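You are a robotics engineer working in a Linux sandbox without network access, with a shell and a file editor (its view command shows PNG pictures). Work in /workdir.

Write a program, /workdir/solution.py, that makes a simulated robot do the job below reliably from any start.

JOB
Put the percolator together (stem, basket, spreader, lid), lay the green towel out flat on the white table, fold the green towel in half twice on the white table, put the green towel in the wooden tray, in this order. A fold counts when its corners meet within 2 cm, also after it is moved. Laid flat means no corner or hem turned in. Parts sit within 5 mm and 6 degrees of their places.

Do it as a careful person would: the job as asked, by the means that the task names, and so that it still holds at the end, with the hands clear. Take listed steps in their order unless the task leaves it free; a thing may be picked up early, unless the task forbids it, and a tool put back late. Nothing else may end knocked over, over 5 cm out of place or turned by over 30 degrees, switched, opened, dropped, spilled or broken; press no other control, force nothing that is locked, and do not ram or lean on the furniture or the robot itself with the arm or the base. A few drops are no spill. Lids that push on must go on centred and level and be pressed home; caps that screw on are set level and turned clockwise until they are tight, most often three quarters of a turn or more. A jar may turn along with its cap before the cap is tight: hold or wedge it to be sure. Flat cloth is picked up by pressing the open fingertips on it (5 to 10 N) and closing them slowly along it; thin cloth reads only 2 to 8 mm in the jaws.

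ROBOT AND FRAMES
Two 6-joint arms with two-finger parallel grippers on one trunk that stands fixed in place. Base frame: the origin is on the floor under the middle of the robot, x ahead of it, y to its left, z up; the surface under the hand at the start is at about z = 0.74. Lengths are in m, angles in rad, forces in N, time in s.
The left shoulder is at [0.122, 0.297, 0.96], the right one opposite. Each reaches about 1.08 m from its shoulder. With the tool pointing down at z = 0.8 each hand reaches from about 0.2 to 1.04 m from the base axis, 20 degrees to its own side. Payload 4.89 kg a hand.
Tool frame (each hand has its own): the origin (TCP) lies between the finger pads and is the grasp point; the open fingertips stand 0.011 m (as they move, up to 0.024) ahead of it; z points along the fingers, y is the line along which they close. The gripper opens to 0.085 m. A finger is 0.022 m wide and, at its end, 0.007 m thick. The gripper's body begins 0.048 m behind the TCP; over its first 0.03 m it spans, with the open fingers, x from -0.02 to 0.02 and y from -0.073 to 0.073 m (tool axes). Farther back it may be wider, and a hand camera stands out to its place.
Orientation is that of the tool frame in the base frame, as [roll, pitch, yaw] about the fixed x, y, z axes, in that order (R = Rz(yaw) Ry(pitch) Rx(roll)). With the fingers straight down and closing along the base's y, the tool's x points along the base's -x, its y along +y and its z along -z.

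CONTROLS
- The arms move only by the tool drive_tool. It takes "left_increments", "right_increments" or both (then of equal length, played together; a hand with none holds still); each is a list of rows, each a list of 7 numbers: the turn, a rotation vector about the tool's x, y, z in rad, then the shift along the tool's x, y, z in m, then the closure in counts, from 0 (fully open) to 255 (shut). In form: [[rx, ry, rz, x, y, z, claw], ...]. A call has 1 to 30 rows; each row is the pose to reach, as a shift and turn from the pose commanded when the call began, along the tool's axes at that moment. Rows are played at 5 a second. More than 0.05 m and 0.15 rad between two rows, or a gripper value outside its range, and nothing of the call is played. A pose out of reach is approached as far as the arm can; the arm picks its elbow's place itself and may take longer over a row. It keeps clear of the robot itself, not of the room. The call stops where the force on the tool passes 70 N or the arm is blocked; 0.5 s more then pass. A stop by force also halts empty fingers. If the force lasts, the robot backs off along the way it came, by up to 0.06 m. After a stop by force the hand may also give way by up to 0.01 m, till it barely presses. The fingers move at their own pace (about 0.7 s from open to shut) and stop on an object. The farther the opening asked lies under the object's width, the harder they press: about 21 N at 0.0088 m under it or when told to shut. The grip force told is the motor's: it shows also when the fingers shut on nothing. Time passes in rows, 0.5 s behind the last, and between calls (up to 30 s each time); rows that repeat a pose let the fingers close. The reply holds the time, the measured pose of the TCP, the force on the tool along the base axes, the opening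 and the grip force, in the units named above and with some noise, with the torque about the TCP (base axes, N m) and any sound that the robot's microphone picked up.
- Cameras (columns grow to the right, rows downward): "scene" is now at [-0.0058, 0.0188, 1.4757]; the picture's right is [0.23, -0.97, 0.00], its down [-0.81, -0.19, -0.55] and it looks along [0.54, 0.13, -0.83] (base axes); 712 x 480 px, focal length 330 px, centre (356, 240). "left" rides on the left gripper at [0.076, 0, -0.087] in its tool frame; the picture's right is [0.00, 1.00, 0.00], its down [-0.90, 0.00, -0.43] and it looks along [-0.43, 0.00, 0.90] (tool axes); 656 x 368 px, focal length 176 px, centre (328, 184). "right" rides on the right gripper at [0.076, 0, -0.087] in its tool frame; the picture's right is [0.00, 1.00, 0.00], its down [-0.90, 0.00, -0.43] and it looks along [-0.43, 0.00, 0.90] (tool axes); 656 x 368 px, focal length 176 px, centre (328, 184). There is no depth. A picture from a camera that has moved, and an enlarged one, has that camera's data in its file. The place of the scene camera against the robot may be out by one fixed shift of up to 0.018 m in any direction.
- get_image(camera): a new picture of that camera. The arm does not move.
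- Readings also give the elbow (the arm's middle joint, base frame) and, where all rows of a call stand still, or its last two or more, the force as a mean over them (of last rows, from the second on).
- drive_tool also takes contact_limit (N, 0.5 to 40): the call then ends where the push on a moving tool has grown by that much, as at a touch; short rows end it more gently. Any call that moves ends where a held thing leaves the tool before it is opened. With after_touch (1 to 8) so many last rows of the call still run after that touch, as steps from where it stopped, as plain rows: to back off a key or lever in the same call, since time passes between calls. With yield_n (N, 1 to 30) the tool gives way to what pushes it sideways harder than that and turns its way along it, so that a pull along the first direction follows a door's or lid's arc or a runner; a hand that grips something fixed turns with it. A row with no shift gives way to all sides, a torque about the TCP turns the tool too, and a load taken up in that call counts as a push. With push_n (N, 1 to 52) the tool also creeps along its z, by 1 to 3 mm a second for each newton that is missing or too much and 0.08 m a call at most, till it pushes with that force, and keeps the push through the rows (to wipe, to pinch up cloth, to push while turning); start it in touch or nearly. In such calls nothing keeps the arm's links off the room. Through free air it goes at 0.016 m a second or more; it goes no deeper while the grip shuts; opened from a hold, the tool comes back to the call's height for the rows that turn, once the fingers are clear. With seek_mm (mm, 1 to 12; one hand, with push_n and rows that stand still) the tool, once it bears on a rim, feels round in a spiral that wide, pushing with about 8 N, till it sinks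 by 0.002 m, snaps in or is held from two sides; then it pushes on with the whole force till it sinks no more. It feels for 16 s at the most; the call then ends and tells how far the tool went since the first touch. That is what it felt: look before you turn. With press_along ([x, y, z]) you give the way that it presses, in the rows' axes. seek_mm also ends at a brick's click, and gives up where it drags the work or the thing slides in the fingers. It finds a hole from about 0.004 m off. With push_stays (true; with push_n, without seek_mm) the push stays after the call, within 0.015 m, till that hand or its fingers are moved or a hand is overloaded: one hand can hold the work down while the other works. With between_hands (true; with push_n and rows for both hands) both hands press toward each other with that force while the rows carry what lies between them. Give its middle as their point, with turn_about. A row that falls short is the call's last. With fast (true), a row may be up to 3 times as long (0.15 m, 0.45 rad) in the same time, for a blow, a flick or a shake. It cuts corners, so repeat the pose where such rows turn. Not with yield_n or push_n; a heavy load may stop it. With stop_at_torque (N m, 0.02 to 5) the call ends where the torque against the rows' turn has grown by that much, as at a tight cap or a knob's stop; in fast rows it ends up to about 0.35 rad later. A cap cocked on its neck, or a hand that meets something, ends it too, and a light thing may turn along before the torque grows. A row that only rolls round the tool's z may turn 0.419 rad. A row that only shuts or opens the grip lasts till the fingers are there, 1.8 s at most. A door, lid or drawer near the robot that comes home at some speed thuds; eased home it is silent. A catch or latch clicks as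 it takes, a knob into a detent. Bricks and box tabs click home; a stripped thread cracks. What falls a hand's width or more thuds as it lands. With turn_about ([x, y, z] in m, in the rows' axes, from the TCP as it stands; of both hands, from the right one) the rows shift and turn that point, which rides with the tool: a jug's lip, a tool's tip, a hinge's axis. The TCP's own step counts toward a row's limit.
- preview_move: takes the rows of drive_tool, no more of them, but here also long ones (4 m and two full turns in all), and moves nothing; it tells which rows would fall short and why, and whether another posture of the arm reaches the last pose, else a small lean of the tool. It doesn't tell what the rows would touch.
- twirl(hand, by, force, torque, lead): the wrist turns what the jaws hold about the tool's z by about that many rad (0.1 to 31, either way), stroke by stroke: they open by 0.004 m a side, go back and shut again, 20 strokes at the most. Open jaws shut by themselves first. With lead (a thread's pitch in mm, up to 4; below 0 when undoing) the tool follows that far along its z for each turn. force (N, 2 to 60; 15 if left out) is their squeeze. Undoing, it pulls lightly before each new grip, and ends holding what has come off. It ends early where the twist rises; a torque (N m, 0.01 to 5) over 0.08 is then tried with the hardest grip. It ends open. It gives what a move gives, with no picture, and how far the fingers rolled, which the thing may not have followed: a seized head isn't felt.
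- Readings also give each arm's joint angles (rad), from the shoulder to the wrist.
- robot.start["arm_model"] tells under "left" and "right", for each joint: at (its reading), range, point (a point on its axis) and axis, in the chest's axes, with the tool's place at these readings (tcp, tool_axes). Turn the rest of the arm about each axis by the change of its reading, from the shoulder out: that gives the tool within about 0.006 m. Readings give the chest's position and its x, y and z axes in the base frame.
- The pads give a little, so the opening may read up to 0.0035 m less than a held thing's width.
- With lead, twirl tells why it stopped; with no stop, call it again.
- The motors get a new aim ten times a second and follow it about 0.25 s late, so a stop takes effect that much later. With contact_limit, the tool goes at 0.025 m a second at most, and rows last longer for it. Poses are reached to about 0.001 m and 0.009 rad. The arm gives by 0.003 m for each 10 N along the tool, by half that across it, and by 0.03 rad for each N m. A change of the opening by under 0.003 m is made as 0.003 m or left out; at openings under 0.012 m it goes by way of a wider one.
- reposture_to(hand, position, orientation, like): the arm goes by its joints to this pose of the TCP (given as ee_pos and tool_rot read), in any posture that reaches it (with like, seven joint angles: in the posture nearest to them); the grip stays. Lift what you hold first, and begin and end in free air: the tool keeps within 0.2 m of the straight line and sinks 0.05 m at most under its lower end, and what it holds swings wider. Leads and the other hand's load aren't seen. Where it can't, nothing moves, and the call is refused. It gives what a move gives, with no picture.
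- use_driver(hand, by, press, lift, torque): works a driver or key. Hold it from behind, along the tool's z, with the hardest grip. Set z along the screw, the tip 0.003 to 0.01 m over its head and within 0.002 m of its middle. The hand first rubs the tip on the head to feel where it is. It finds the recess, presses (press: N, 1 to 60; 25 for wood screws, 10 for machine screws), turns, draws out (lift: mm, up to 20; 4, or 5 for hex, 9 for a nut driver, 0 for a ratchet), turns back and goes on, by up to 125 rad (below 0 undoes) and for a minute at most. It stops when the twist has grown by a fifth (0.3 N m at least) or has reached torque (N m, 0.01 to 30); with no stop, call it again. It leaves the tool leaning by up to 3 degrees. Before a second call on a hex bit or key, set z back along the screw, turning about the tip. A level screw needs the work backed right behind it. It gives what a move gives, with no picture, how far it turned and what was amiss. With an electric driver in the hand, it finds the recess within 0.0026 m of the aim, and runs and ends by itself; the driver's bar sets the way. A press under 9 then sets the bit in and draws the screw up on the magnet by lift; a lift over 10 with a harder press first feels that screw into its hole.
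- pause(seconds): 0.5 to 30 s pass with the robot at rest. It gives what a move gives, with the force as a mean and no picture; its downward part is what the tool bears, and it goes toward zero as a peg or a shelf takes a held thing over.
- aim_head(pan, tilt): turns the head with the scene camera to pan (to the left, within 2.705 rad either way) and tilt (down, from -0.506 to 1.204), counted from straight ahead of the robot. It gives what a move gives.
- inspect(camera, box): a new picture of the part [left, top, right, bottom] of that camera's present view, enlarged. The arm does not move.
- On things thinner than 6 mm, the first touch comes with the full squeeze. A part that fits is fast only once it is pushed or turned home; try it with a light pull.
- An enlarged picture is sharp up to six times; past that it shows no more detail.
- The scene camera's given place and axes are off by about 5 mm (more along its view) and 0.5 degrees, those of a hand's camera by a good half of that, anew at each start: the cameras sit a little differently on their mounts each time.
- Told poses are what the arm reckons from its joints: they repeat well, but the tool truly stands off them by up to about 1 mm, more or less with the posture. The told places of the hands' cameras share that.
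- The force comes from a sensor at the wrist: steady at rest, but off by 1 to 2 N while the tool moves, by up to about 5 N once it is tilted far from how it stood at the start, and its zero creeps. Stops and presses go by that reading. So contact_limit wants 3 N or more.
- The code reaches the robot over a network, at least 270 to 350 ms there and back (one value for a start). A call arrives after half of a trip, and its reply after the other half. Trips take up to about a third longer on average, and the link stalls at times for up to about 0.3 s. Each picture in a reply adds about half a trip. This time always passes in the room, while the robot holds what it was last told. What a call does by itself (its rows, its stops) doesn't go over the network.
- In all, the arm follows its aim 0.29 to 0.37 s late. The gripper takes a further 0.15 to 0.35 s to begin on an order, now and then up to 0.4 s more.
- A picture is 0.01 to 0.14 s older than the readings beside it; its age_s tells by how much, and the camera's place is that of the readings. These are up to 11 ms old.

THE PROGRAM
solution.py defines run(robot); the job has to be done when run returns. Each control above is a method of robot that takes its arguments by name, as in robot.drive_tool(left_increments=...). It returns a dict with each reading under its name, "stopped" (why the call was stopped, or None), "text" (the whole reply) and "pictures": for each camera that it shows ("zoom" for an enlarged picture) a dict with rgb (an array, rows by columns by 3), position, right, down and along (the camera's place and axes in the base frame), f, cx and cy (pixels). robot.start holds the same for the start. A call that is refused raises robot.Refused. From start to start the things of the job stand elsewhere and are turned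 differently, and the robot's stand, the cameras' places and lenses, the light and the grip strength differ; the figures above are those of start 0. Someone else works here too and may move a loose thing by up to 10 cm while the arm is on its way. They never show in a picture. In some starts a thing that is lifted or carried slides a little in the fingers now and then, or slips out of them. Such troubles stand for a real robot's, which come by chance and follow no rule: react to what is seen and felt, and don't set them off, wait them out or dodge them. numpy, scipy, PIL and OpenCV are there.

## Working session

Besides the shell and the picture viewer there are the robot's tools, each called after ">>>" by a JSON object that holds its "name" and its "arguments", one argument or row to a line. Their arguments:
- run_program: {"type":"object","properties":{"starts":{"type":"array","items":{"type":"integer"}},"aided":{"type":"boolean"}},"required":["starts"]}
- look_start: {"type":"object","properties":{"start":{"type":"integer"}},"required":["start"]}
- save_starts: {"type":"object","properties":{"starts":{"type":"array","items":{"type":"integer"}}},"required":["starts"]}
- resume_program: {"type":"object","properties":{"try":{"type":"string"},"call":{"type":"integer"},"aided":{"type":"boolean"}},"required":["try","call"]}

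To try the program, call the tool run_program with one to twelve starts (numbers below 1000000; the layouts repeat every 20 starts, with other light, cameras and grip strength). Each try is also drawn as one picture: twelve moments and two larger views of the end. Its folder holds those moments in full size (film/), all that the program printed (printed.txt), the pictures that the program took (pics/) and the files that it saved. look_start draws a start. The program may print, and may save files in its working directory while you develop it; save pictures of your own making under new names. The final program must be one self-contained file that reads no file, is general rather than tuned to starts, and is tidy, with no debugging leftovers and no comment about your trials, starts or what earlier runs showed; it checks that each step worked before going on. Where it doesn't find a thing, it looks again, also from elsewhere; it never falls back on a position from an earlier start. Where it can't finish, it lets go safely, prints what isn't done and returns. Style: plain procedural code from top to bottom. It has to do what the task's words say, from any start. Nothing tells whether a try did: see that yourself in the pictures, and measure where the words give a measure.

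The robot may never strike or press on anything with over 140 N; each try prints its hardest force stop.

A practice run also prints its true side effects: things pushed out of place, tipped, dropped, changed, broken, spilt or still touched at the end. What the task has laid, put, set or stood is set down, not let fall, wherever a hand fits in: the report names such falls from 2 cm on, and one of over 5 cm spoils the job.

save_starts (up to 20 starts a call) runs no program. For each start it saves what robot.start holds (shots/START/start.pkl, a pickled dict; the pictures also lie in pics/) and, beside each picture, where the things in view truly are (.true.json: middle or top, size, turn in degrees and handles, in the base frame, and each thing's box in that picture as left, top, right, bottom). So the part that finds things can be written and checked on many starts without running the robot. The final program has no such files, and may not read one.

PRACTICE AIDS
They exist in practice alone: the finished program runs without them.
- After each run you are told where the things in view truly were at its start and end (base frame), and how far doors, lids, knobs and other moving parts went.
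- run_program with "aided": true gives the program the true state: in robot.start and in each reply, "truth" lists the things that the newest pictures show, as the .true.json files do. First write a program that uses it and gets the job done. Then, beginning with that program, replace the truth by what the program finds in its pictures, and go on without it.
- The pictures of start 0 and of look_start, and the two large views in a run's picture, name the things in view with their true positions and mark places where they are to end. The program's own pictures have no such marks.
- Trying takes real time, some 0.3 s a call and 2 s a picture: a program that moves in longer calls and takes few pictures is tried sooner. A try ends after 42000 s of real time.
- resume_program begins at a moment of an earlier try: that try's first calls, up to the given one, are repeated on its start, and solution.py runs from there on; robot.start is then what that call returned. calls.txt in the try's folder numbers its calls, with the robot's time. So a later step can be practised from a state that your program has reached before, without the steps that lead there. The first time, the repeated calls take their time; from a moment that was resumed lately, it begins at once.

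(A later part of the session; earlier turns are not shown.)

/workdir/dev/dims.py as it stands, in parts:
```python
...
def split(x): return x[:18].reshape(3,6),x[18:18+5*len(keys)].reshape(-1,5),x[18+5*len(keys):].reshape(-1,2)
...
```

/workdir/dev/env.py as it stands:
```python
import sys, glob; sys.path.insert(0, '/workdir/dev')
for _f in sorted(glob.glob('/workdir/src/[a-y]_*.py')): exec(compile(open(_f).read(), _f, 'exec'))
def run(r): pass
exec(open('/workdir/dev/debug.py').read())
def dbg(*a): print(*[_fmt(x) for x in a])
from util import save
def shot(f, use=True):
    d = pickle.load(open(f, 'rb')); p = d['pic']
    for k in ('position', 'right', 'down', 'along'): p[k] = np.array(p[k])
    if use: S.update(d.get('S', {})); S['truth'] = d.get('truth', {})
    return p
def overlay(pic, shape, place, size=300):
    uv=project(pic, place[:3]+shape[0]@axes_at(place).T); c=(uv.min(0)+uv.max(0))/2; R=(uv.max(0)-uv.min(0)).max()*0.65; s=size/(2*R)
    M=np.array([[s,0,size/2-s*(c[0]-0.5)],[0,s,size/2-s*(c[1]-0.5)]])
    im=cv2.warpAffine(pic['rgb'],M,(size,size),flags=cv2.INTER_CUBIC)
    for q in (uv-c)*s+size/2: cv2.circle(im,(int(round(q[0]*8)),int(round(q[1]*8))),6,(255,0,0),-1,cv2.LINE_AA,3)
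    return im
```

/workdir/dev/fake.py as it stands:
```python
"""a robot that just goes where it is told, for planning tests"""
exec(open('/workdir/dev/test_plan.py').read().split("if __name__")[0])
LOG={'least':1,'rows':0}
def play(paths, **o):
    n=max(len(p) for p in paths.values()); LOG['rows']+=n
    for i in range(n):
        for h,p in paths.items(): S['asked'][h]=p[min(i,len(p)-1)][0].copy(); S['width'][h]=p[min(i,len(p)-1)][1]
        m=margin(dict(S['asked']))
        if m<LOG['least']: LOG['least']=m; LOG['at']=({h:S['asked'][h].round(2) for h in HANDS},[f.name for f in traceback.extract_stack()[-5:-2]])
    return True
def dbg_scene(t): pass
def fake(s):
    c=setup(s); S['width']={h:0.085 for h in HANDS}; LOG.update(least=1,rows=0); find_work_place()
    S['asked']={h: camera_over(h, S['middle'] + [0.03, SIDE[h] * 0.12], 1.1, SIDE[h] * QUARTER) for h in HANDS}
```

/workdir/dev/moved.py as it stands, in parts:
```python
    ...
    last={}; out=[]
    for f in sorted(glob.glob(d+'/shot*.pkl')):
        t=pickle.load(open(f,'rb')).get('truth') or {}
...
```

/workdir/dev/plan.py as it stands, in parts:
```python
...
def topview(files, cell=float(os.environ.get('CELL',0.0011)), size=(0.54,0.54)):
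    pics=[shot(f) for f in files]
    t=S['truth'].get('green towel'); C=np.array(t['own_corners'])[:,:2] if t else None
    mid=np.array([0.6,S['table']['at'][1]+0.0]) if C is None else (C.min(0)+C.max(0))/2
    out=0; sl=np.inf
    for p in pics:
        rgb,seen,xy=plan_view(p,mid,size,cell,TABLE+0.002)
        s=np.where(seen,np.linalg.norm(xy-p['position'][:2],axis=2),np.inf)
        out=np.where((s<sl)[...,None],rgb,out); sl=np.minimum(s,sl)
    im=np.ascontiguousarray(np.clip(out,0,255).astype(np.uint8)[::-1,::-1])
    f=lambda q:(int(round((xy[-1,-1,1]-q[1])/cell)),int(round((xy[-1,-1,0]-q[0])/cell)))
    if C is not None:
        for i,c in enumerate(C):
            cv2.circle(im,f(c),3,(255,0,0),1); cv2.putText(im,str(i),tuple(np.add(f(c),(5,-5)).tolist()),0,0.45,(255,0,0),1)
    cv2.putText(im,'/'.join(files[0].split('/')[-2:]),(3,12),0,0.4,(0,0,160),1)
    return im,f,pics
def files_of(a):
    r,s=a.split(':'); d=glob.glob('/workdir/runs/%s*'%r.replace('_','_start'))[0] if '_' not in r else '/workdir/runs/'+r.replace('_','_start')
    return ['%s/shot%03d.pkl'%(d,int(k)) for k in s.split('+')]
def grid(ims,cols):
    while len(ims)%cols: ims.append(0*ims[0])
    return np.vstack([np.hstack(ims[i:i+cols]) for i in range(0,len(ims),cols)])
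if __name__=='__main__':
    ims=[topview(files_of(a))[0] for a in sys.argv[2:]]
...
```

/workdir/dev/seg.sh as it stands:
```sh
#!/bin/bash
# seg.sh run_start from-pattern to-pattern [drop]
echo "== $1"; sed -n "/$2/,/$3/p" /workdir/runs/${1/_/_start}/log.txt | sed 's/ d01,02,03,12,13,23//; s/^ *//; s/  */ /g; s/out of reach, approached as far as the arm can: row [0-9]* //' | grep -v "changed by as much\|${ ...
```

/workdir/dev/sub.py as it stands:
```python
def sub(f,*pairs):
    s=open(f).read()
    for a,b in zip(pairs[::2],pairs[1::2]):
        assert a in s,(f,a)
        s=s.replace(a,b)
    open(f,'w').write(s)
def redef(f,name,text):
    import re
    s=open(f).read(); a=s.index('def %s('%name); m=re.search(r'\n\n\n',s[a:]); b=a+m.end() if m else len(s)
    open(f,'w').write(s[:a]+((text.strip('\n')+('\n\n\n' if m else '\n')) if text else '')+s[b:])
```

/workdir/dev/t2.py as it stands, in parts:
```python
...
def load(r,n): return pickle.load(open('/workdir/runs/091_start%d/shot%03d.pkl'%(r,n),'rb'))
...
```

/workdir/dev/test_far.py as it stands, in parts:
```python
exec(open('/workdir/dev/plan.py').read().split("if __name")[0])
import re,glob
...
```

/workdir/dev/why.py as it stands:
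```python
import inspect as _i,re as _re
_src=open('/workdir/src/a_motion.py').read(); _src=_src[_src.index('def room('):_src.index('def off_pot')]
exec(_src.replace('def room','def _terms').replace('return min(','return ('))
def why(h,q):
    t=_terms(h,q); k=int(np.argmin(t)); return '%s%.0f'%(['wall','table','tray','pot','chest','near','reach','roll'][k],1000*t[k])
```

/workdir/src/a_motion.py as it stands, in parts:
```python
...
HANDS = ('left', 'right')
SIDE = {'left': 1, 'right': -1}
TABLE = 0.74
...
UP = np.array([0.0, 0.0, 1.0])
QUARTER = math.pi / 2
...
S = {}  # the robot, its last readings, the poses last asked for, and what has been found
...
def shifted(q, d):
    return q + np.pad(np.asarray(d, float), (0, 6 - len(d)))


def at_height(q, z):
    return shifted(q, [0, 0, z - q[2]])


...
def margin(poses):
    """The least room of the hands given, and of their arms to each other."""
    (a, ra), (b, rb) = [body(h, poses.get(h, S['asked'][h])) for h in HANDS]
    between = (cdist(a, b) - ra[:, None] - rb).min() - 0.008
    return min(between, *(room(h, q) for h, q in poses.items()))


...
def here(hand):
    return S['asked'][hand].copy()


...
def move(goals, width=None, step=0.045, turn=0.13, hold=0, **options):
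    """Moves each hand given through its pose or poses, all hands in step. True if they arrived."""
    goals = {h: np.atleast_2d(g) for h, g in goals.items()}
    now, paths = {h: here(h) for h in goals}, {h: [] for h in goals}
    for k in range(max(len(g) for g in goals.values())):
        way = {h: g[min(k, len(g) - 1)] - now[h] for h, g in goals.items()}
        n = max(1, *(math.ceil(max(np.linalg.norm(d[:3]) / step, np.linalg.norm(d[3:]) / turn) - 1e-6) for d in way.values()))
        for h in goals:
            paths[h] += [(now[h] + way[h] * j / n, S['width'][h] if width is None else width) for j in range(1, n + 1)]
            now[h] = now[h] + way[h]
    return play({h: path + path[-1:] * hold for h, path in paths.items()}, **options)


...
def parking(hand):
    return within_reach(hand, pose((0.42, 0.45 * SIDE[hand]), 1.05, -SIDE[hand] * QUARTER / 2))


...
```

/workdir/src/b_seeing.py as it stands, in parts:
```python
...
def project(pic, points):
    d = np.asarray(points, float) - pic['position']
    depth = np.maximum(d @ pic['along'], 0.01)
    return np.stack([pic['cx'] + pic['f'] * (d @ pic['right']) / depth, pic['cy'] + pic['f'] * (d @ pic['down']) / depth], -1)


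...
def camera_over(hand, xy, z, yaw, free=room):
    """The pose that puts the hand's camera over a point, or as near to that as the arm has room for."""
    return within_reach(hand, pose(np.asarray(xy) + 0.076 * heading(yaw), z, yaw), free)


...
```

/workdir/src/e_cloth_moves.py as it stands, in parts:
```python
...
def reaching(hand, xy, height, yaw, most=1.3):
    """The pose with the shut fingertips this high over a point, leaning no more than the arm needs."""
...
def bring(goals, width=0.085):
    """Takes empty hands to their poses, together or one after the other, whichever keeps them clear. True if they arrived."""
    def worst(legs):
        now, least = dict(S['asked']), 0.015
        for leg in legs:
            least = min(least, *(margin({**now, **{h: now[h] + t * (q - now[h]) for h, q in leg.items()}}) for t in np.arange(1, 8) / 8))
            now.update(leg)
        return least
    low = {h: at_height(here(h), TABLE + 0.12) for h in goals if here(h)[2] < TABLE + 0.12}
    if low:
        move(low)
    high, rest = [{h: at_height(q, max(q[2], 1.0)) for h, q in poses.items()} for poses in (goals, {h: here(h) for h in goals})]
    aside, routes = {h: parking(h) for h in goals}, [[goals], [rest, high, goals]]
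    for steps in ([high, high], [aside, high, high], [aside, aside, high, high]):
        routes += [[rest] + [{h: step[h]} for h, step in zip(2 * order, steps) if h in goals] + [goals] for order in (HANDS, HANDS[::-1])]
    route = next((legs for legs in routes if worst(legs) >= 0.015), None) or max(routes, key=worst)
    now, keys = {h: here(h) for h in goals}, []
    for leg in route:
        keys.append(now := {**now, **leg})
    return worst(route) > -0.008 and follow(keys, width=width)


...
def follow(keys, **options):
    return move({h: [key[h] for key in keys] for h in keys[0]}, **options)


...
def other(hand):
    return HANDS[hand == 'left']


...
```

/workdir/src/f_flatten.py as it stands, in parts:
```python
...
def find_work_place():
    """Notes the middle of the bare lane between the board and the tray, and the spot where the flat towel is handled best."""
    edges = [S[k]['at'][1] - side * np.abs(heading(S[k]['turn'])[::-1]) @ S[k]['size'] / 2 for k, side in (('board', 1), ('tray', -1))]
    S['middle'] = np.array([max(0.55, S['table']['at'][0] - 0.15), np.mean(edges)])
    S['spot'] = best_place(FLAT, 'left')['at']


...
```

View /workdir/tmp/a.png

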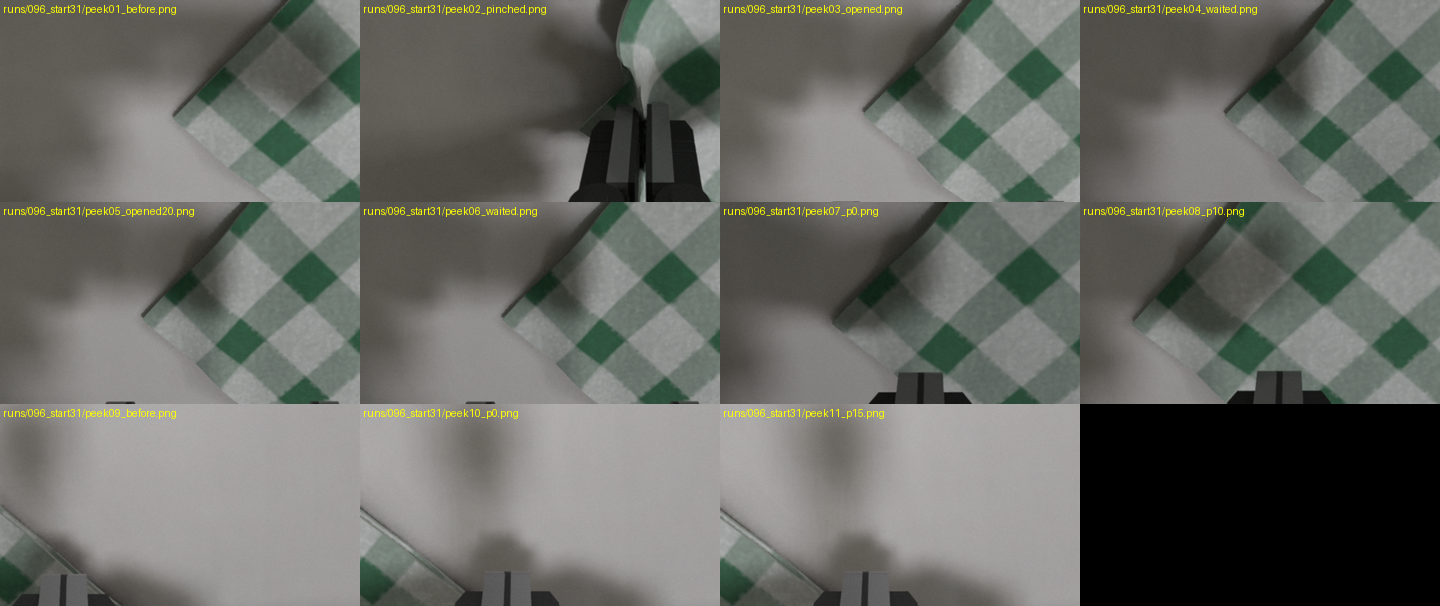

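```bash
cd /workdir && cat > dev/tips.py <<'E'
"""tips.py run_start corner [first last]: crops of a true corner in all hand pictures where it is near"""
exec(open('/workdir/dev/plan.py').read().split("if __name")[0])
import glob
d='/workdir/runs/'+sys.argv[1].replace('_','_start'); k=int(sys.argv[2]); a,b=(int(sys.argv[3]),int(sys.argv[4])) if sys.argv[3:] else (0,999)
ims=[]
for f in sorted(glob.glob(d+'/shot*.pkl')):
    n=int(f[-7:-4])
    if not a<=n<=b: continue
    s=pickle.load(open(f,'rb')); t=s['truth'].get('green towel'); p=s['pic']
    if not t: continue
    c=np.array(t['own_corners'][k]); uv=project(p,c); dep=(c-p['position'])@p['along']; h,w=p['rgb'].shape[:2]
    if dep>0.03 and 0<uv[0]<w and 0<uv[1]<h and p['f']/dep>float(os.environ.get('MIN',900)):
        r=0.045*p['f']/dep; M=np.array([[110/r,0,110-uv[0]*110/r],[0,110/r,110-uv[1]*110/r]])
        im=cv2.warpAffine(p['rgb'],M,(220,220),flags=cv2.INTER_CUBIC); im=np.clip(im*(215/max(np.percentile(im,97),1)),0,255).astype(np.uint8)
        cv2.circle(im,(110,110),2,(255,0,0),-1); cv2.putText(im,'%d @%d z%d'%(n,s['call'],c[2]*1000-740),(2,12),0,0.45,(255,255,0)); ims.append(im)
cv2.imwrite(os.environ.get('OUT','/workdir/tmp/a.png'),grid(ims,min(7,len(ims)))[...,::-1])
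E
python3 dev/tips.py 092_129 3 50 80; OUT=tmp/b.png python3 dev/tips.py 092_114 3 64 92
```

```text
(no output)
```

View /workdir/tmp/a.png

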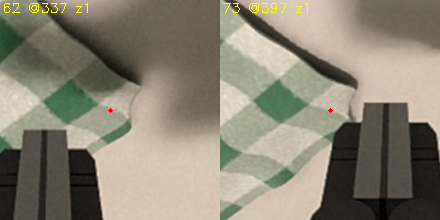

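View /workdir/tmp/b.png

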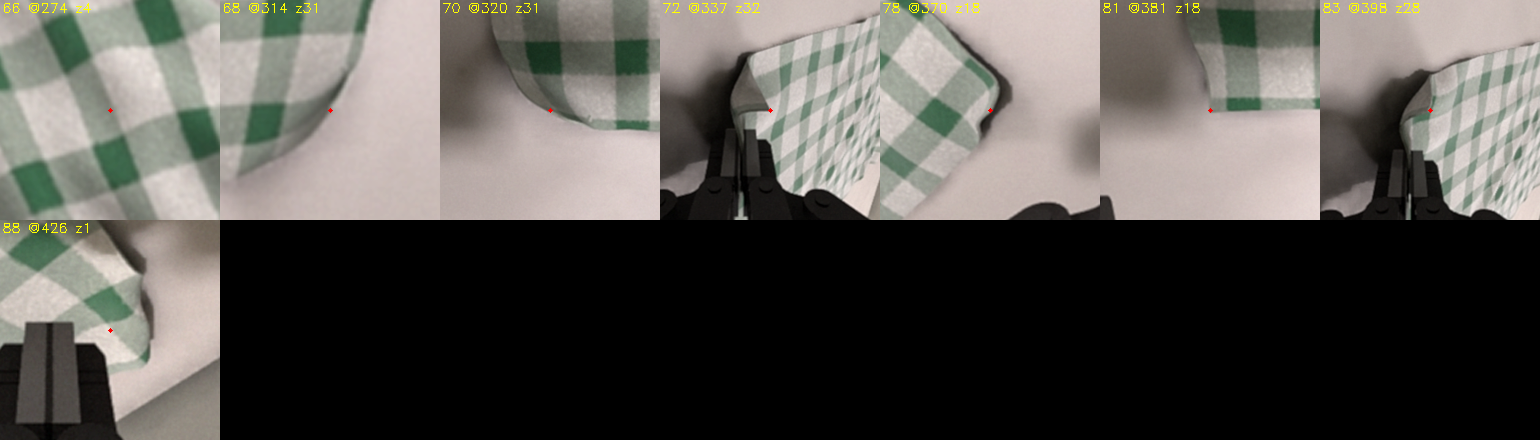

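```bash
cd /workdir && W=130 dev/seg.sh 092_114 'LOOK 3' 'LOOK 4' 'near hem'; W=130 dev/seg.sh 092_114 'LOOK 7' 'LOOK 8' 'near hem';  cat > tmp/e.py <<'E'
exec(open('/workdir/dev/sub.py').read())
D,M,H,F,G,Z=['/workdir/src/%s.py'%n for n in 'd_cloth_seeing e_cloth_moves e_hems f_flatten g_fold z_run'.split()]
sub(M,"""    route = next((legs for legs in routes if worst(legs) >= 0.015), None) or max(routes, key=worst)
""","""    for h in goals:
        for dodge in (0.0 * UP, *(0.15 * np.eye(3)), *(-0.15 * np.eye(3)[:2])):
            routes.append([{h: shifted(here(h), dodge)}, {h: aside[h]}, {**rest, h: aside[h]}, aside, high, goals])
    route = next((legs for legs in routes if worst(legs) >= 0.015), None) or max(routes, key=worst)
""")
E
python3 tmp/e.py; cat > dev/test_bring.py <<'E'
exec(open('/workdir/dev/fake.py').read()); exec(open('/workdir/dev/why.py').read())
import pickle
fake(3); sh=pickle.load(open('/workdir/runs/092_start123/shot043.pkl','rb')); S.update(sh['S']); find_work_place()
goal=lambda:{h: camera_over(h, S['middle'] + [0.03, SIDE[h] * 0.12], 1.1, SIDE[h] * QUARTER) for h in HANDS}
for n in (43,45):
    S['asked']=pickle.load(open('/workdir/runs/092_start123/shot%03d.pkl'%n,'rb'))['asked']; LOG['least']=1
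    print(S['asked'],margin(S['asked'])); t0=time.time(); print(bring(goal()),LOG['least'],time.time()-t0)
rng=np.random.default_rng(0); n=bad=0
while n<150:
    P={h:reaching(h,S['middle']+rng.uniform([-.2,-.25],[.3,.25]),rng.choice([.02,.12,.38]),rng.uniform(-2,2)) for h in HANDS}
    if margin(P)<0.005 or P['left'][1]>P['right'][1]+0.1: continue
    n+=1; S['asked']=dict(P); LOG['least']=1; ok=bring(goal())
    if not ok or LOG['least']<-0.005: bad+=1; print(ok,round(LOG['least'],3),P['left'].round(2),P['right'].round(2))
print(bad,n)
E
python3 dev/test_bring.py
```

```text
== 092_114
354 777 LOOK 3 #74 spread 0.941
354 777 sheet c0: 1 z 1 b0.03 h0.06 s 6 | c1: 5 z 1 b0.49 h0.20 s 7 | c2: 0 z 3 b0.01 h0.06 s 8 | c3:12 z21 b0.81 h0.41 s13 | 1.00
357 785 peek28 smoothed [[515,-145,741],[966,-143,741],[974,146,743],[532,135,761]] open 1.000 top 0.761 (451 543 281 289 515 442)
362 799 peek29 smoothed [[552,-170,741],[1005,-181,741],[1018,109,744],[575,109,761]] open 1.000 top 0.761 (453 543 280 290 519 44
365 808 peek30 smoothed [[552,-170,741],[1005,-181,741],[1018,109,744],[575,109,761]] open 1.000 top 0.761 (453 543 280 290 519 44
370 822 peek31 smoothed [[552,-170,741],[1005,-181,741],[1018,109,744],[572,115,758]] open 1.000 top 0.758 (453 543 286 290 524 44
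376 832 LOOK 4 #80 spread 0.949
== 092_114
475 1090 LOOK 7 #96 spread 0.947
475 1090 sheet c0: 1 z 1 b0.04 h0.06 s 5 | c1: 3 z 1 b0.15 h0.06 s 4 | c2: 1 z 1 b0.00 h0.08 s 9 | c3:15 z19 b0.84 h0.50 s17 | 1.0
478 1099 peek42 smoothed [[542,-162,741],[995,-153,741],[995,140,741],[554,111,759]] open 1.000 top 0.759 (453 544 273 293 514 442
482 1108 peek43 smoothed [[576,-184,741],[1031,-189,741],[1038,104,741],[595,88,759]] open 1.000 top 0.759 (455 544 273 293 516 44
485 1117 peek44 smoothed [[576,-184,741],[1031,-189,741],[1038,104,741],[595,88,759]] open 1.000 top 0.759 (455 544 273 293 516 44
490 1131 peek45 smoothed [[576,-184,741],[1031,-189,741],[1038,104,741],[595,88,753]] open 1.000 top 0.754 (455 544 272 293 516 44
496 1141 LOOK 8 #102 spread 0.953
{'left': array([ 0.8922, -0.0951,  0.8825,  0.0204,  0.3316, -0.2053]), 'right': array([ 0.6454,  0.0786,  1.12  , -1.5708,  0.    ,  0.    ])} 0.020009458360337302
True 0.0037559486265827946 1.537100076675415
{'left': array([ 0.8912, -0.0957,  0.8969,  0.0085,  0.3301, -0.2022]), 'right': array([ 0.6454,  0.0786,  1.12  , -1.5708,  0.    ,  0.    ])} 0.015919109767533225
True 0.003577238328606014 1.527055025100708
False -0.03 [ 0.91 -0.03  0.78  1.92  0.23 -0.12] [0.89 0.02 1.14 1.89 0.57 0.31]
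False -0.018 [ 0.79 -0.03  0.78  0.05  0.    0.  ] [ 0.88 -0.02  1.14  1.37  0.47  0.23]
True -0.01 [ 0.5   0.29  0.78 -1.33  0.    0.  ] [0.62 0.4  1.14 0.25 0.44 0.65]
True -0.022 [0.52 0.15 1.14 0.9  0.   0.  ] [0.47 0.15 0.78 1.49 0.   0.  ]
False -0.023 [0.78 0.37 0.78 1.38 0.   0.  ] [0.63 0.43 1.13 1.9  0.58 0.86]
True -0.006 [ 0.84  0.16  0.88 -0.89  0.    0.  ] [0.61 0.25 0.78 0.11 0.   0.  ]
False -0.024 [ 0.69  0.15  0.78 -0.14  0.    0.  ] [0.78 0.23 1.14 1.91 0.58 0.52]
False -0.03 [ 0.71  0.35  0.88 -0.72  0.    0.  ] [0.61 0.4  0.78 0.59 0.22 0.32]
False -0.006 [ 0.88 -0.04  0.78 -1.4   0.23 -0.13] [0.54 0.32 1.14 1.01 0.21 0.33]
False -0.021 [ 0.71 -0.    0.78 -1.56  0.    0.  ] [ 0.67 -0.03  1.14 -0.38  0.    0.  ]
False -0.026 [ 0.85  0.    0.78 -0.03  0.    0.  ] [ 0.83  0.04  1.14 -1.28  0.33  0.2 ]
True -0.01 [ 0.91  0.01  0.78  0.86  0.23 -0.11] [0.8  0.07 1.14 0.99 0.32 0.22]
False -0.018 [ 0.62 -0.02  0.88 -0.09  0.    0.  ] [ 0.56  0.39  0.78 -1.77  0.21  0.33]
False -0.048 [0.85 0.02 0.88 0.63 0.   0.  ] [ 0.53  0.34  0.78 -1.7   0.07  0.11]
False -0.021 [ 0.66 -0.03  0.88 -0.82  0.    0.  ] [ 0.48  0.3   0.78 -0.16  0.    0.  ]
False -0.012 [0.73 0.04 0.78 1.15 0.   0.  ] [ 0.76  0.09  1.14 -1.23  0.32  0.23]
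False -0.018 [ 0.79  0.06  0.88 -1.98  0.    0.  ] [ 0.59  0.37  0.78 -1.68  0.15  0.22]
False -0.034 [ 0.56  0.12  1.14 -1.24  0.    0.  ] [ 0.57  0.32  0.78 -0.56  0.    0.  ]
True -0.032 [0.72 0.23 0.78 0.67 0.   0.  ] [ 0.82  0.22  1.13 -1.8   0.7   0.59]
False -0.031 [0.71 0.11 0.88 1.77 0.   0.  ] [0.52 0.35 0.78 0.38 0.07 0.11]
False -0.032 [ 0.85  0.35  0.78 -0.84  0.    0.  ] [ 0.71  0.39  1.13 -1.91  0.65  0.81]
True -0.021 [0.61 0.03 0.88 1.86 0.   0.  ] [0.46 0.02 0.78 1.87 0.   0.  ]
True -0.016 [0.77 0.17 0.88 1.96 0.   0.  ] [0.55 0.29 0.78 1.05 0.   0.  ]
23 150
```

```bash
cd /workdir && cat > dev/smooth_stats.py <<'E'
import glob,re,sys,numpy as np
for d in sorted(glob.glob('/workdir/runs/%s_*'%sys.argv[1])):
    L=open(d+'/log.txt').read().split('\n'); import pickle
    for i,l in enumerate(L):
        if ' sheet ' in l and 'smoothed' in L[i+1]:
            n=int(re.search(r'#(\d+)',[x for x in L[:i] if 'LOOK' in x][-1])[1])
            C=np.array(pickle.load(open(d+'/shot%03d.pkl'%n,'rb'))['truth']['green towel']['own_corners'])*1000
            order=[int(x) for x in re.findall(r'c(\d):',l)]; o=['z%s'%(C[order,2]-740).round().astype(int)]; j=i+1
            while 'smoothed' in L[j]:
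                D=np.array(eval(re.search(r'\[\[.*\]\]',L[j])[0])); o.append(str(np.linalg.norm((D-C)[order,:2],axis=1).round().astype(int))); C=D; j+=1
            print(d[-3:],n,*o,'z%s'%(C[order,2]-740))
E
python3 dev/smooth_stats.py 092
```

```text
112 52 z[1 2 1 4] [0 0 0 0] [4 9 4 4] [0 0 1 0] [0 0 0 1] z[1 3 1 3]
113 53 z[1 3 1 1] [0 0 0 0] [19 27 28 24] [ 9  6 10  7] [ 8  4  4 10] z[1 3 1 1]
114 74 z[ 1  1  3 21] [0 0 0 0] [45 54 57 50] [0 0 0 0] [0 0 0 7] z[ 1  1  4 18]
114 85 z[11  1  1  1] [3 0 0 0] [42 53 54 50] [73 73 73 72] [0 0 0 0] z[10  1  1  1]
114 96 z[ 1  1  1 19] [0 0 0 0] [40 51 56 47] [0 0 0 0] [0 0 0 0] z[ 1  1  1 13]
115 48 z[1 3 1 9] [0 0 0 0] [44 59 60 50] [0 0 0 0] [0 0 0 0] z[1 3 1 9]
116 50 z[1 1 2 1] [0 0 0 0] [42 55 59 51] [0 0 0 0] [0 0 0 0] z[1 1 2 1]
117 64 z[4 1 3 2] [0 0 0 0] [35 45 45 42] [0 0 0 0] [0 0 0 0] z[4 3 3 2]
119 48 z[1 3 1 1] [0 0 0 0] [0 1 0 0] [53 57 55 44] [0 0 0 0] z[1 3 1 1]
120 51 z[6 4 1 1] [0 0 0 0] [44 57 60 53] [0 0 0 0] [0 0 0 0] z[6 6 1 1]
120 62 z[6 5 1 1] [0 0 0 0] [45 56 62 54] [0 0 0 0] [0 0 0 0] z[6 7 1 1]
128 58 z[6 1 1 1] [0 0 0 0] [41 57 56 48] [0 0 0 0] [0 0 0 0] z[6 1 1 1]
129 59 z[4 6 1 3] [0 0 0 0] [23 30 29 28] [60 64 67 57] [0 0 0 0] z[4 5 1 3]
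129 70 z[5 5 1 2] [0 0 0 0] [30 40 43 38] [12 11 16 12] [0 0 0 0] z[5 5 1 2]
130 48 z[4 8 1 1] [0 0 0 0] [42 56 62 53] [0 0 0 0] [0 0 0 1] z[4 9 1 1]
130 59 z[1 1 7 2] [0 0 0 0] [40 51 55 48] [0 0 0 0] [0 0 0 0] z[1 1 7 2]
```

```bash
cd /workdir && cat > tmp/e.py <<'E'
exec(open('/workdir/dev/sub.py').read())
D,M,H,F,G,Z=['/workdir/src/%s.py'%n for n in 'd_cloth_seeing e_cloth_moves e_hems f_flatten g_fold z_run'.split()]
redef(M,'bring','''
def routes_to(goals):
    """Ways for empty hands to reach their poses, the plainest first: together, one after the other, or after backing away from each other."""
    high, rest = [{h: at_height(q, max(q[2], 1.0)) for h, q in poses.items()} for poses in (goals, {h: here(h) for h in goals})]
    yield from ([goals], [rest, high, goals])
    aside, orders = {h: parking(h) for h in goals}, (HANDS, HANDS[::-1])
    for steps in ([high, high], [aside, high, high], [aside, aside, high, high]):
        yield from ([rest] + [{h: step[h]} for h, step in zip(2 * order, steps) if h in goals] + [goals] for order in orders)
    for k, d in enumerate(np.random.default_rng(0).uniform([-0.35, -0.25, 0], [0.1, 0.25, 0.12], (400, 2, 3))):
        order = [h for h in orders[k % 2] if h in goals]
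        yield [{h: shifted(here(h), back)} for h, back in zip(order, d[:1 + (k > 150)])] + [{h: aside[h]} for h in order] + [high, goals]


def bring(goals, width=0.085):
    """Takes empty hands to their poses by a way that keeps them clear. True if they arrived."""
    low = {h: at_height(here(h), TABLE + 0.12) for h in goals if here(h)[2] < TABLE + 0.12}
    if low and margin(low) > -0.008:
        move(low)
    most, best = -0.008, None
    for legs in routes_to(goals):
        now, least, keys = {h: here(h) for h in goals}, 0.015, []
        for leg in legs:
            for t in np.arange(1, 9 if leg is not goals else 8) / 8:
                least = min(least, margin({**now, **{h: now[h] + t * (q - now[h]) for h, q in leg.items()}})) if least > most else least
            keys.append(now := {**now, **leg})
        if least > most:
            most, best = least, keys
        if most >= 0.015:
            break
    return bool(best) and follow(best, width=width)
''')
E
cp src/e_cloth_moves.py tmp/e_cloth_moves_prev.py; python3 tmp/e.py; time python3 dev/test_bring.py
```

```text
{'left': array([ 0.8922, -0.0951,  0.8825,  0.0204,  0.3316, -0.2053]), 'right': array([ 0.6454,  0.0786,  1.12  , -1.5708,  0.    ,  0.    ])} 0.020009458360337302
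True 0.021815294765434565 0.16981840133666992
{'left': array([ 0.8912, -0.0957,  0.8969,  0.0085,  0.3301, -0.2022]), 'right': array([ 0.6454,  0.0786,  1.12  , -1.5708,  0.    ,  0.    ])} 0.015919109767533225
True 0.02033869521713941 0.1643362045288086
True -0.006 [ 0.84  0.16  0.88 -0.89  0.    0.  ] [0.61 0.25 0.78 0.11 0.   0.  ]
True -0.006 [ 0.88 -0.04  0.78 -1.4   0.23 -0.13] [0.54 0.32 1.14 1.01 0.21 0.33]
2 150
real	0m21.831s
user	0m21.450s
sys	0m0.062s
```

```bash
cd /workdir && python3 - <<'E'
import glob,re
R={k:[] for k in '0123'}
for f in glob.glob('runs/080_*/log.txt')+glob.glob('runs/09[12]_*/log.txt'):
    for l in open(f):
        if ' sheet ' in l:
            for m in re.findall(r'c(\d): *(\d+) z *(-?\d+) b([\d.]+) h([\d.]+) s *(-?\d+)',l): R[m[0]].append((float(m[3]),int(m[1]),int(m[2])))
for k,v in R.items(): print('c'+k,len(v),' '.join('%d:%d/z%d'%(b*100,d,z) for b,d,z in sorted(set(v)) if (b>.3 or d>6) and b<.9))
E
```

```text
c0 198 2:35/z3 6:11/z2 6:28/z1 6:32/z1 14:11/z11 15:8/z1 19:164/z6 31:5/z8 36:71/z10 39:14/z4 48:5/z1 50:3/z1 50:6/z6 52:20/z4 54:120/z5 54:213/z1 54:347/z8 55:4/z1 60:6/z2 61:7/z5 62:6/z2 64:6/z3 64:10/z10 66:7/z8 75:47/z3 76:7/z1 80:20/z4 82:8/z1 87:23/z1
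c1 192 3:20/z19 7:7/z17 8:20/z1 31:2/z11 31:4/z1 34:7/z11 36:3/z1 38:6/z1 39:5/z1 41:23/z1 45:1/z1 45:5/z1 49:3/z1 49:4/z1 49:5/z1 53:22/z1 53:23/z1 53:35/z1 53:164/z13 53:268/z1 54:106/z1 54:208/z1 54:380/z1 57:6/z1 57:6/z4 59:9/z14 61:7/z1 61:28/z1 62:3/z1 63:5/z6 64:7/z1 66:4/z1 67:7/z1 67:24/z1 68:13/z1 68:15/z1 69:4/z1 69:42/z3 71:3/z1 72:1/z1 72:6/z1 72:19/z3 73:26/z1 75:29/z3 76:11/z1 76:16/z1 77:4/z1 77:7/z1 77:16/z1 79:5/z1 79:18/z1 79:25/z15 80:4/z1 80:17/z1 81:4/z1 81:6/z1 82:16/z1 83:17/z1 83:28/z1 85:28/z1 85:29/z1 86:28/z1 87:17/z19 88:17/z1 89:16/z1
c2 199 5:27/z1 7:29/z1 8:26/z1 10:37/z3 10:62/z2 14:27/z1 19:8/z1 20:7/z1 20:7/z2 23:23/z8 25:8/z1 26:16/z-6 45:188/z3 52:5/z1 53:9/z7 53:35/z1 53:49/z1 53:103/z9 53:151/z20 54:36/z1 54:38/z1 54:49/z1 54:114/z1 54:141/z1 54:150/z1 54:198/z1 54:199/z1 54:203/z2 54:203/z3 77:3/z1 80:8/z1 81:5/z7 83:5/z1 83:6/z1 83:7/z1 85:1/z7 85:5/z1 85:5/z3 85:6/z1 86:5/z1 87:2/z1 87:14/z1 88:0/z1 88:4/z1
c3 187 0:23/z6 2:8/z1 3:8/z4 6:15/z1 8:12/z1 8:13/z1 10:11/z1 10:47/z3 11:11/z3 12:9/z1 12:31/z11 15:30/z10 16:10/z1 16:37/z9 19:18/z1 24:36/z3 25:35/z1 34:3/z1 38:2/z1 39:6/z1 39:14/z3 41:25/z2 46:40/z8 49:24/z2 49:38/z5 53:54/z4 53:80/z1 53:84/z1 54:8/z3 54:9/z6 54:23/z1 54:77/z5 54:199/z1 54:226/z1 56:8/z3 63:7/z18 66:5/z1 66:8/z1 70:4/z1 79:3/z5 80:7/z1 81:12/z21 82:17/z13 83:8/z2 84:15/z19 86:18/z1 87:18/z1 87:24/z1 87:28/z1 88:29/z2
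```

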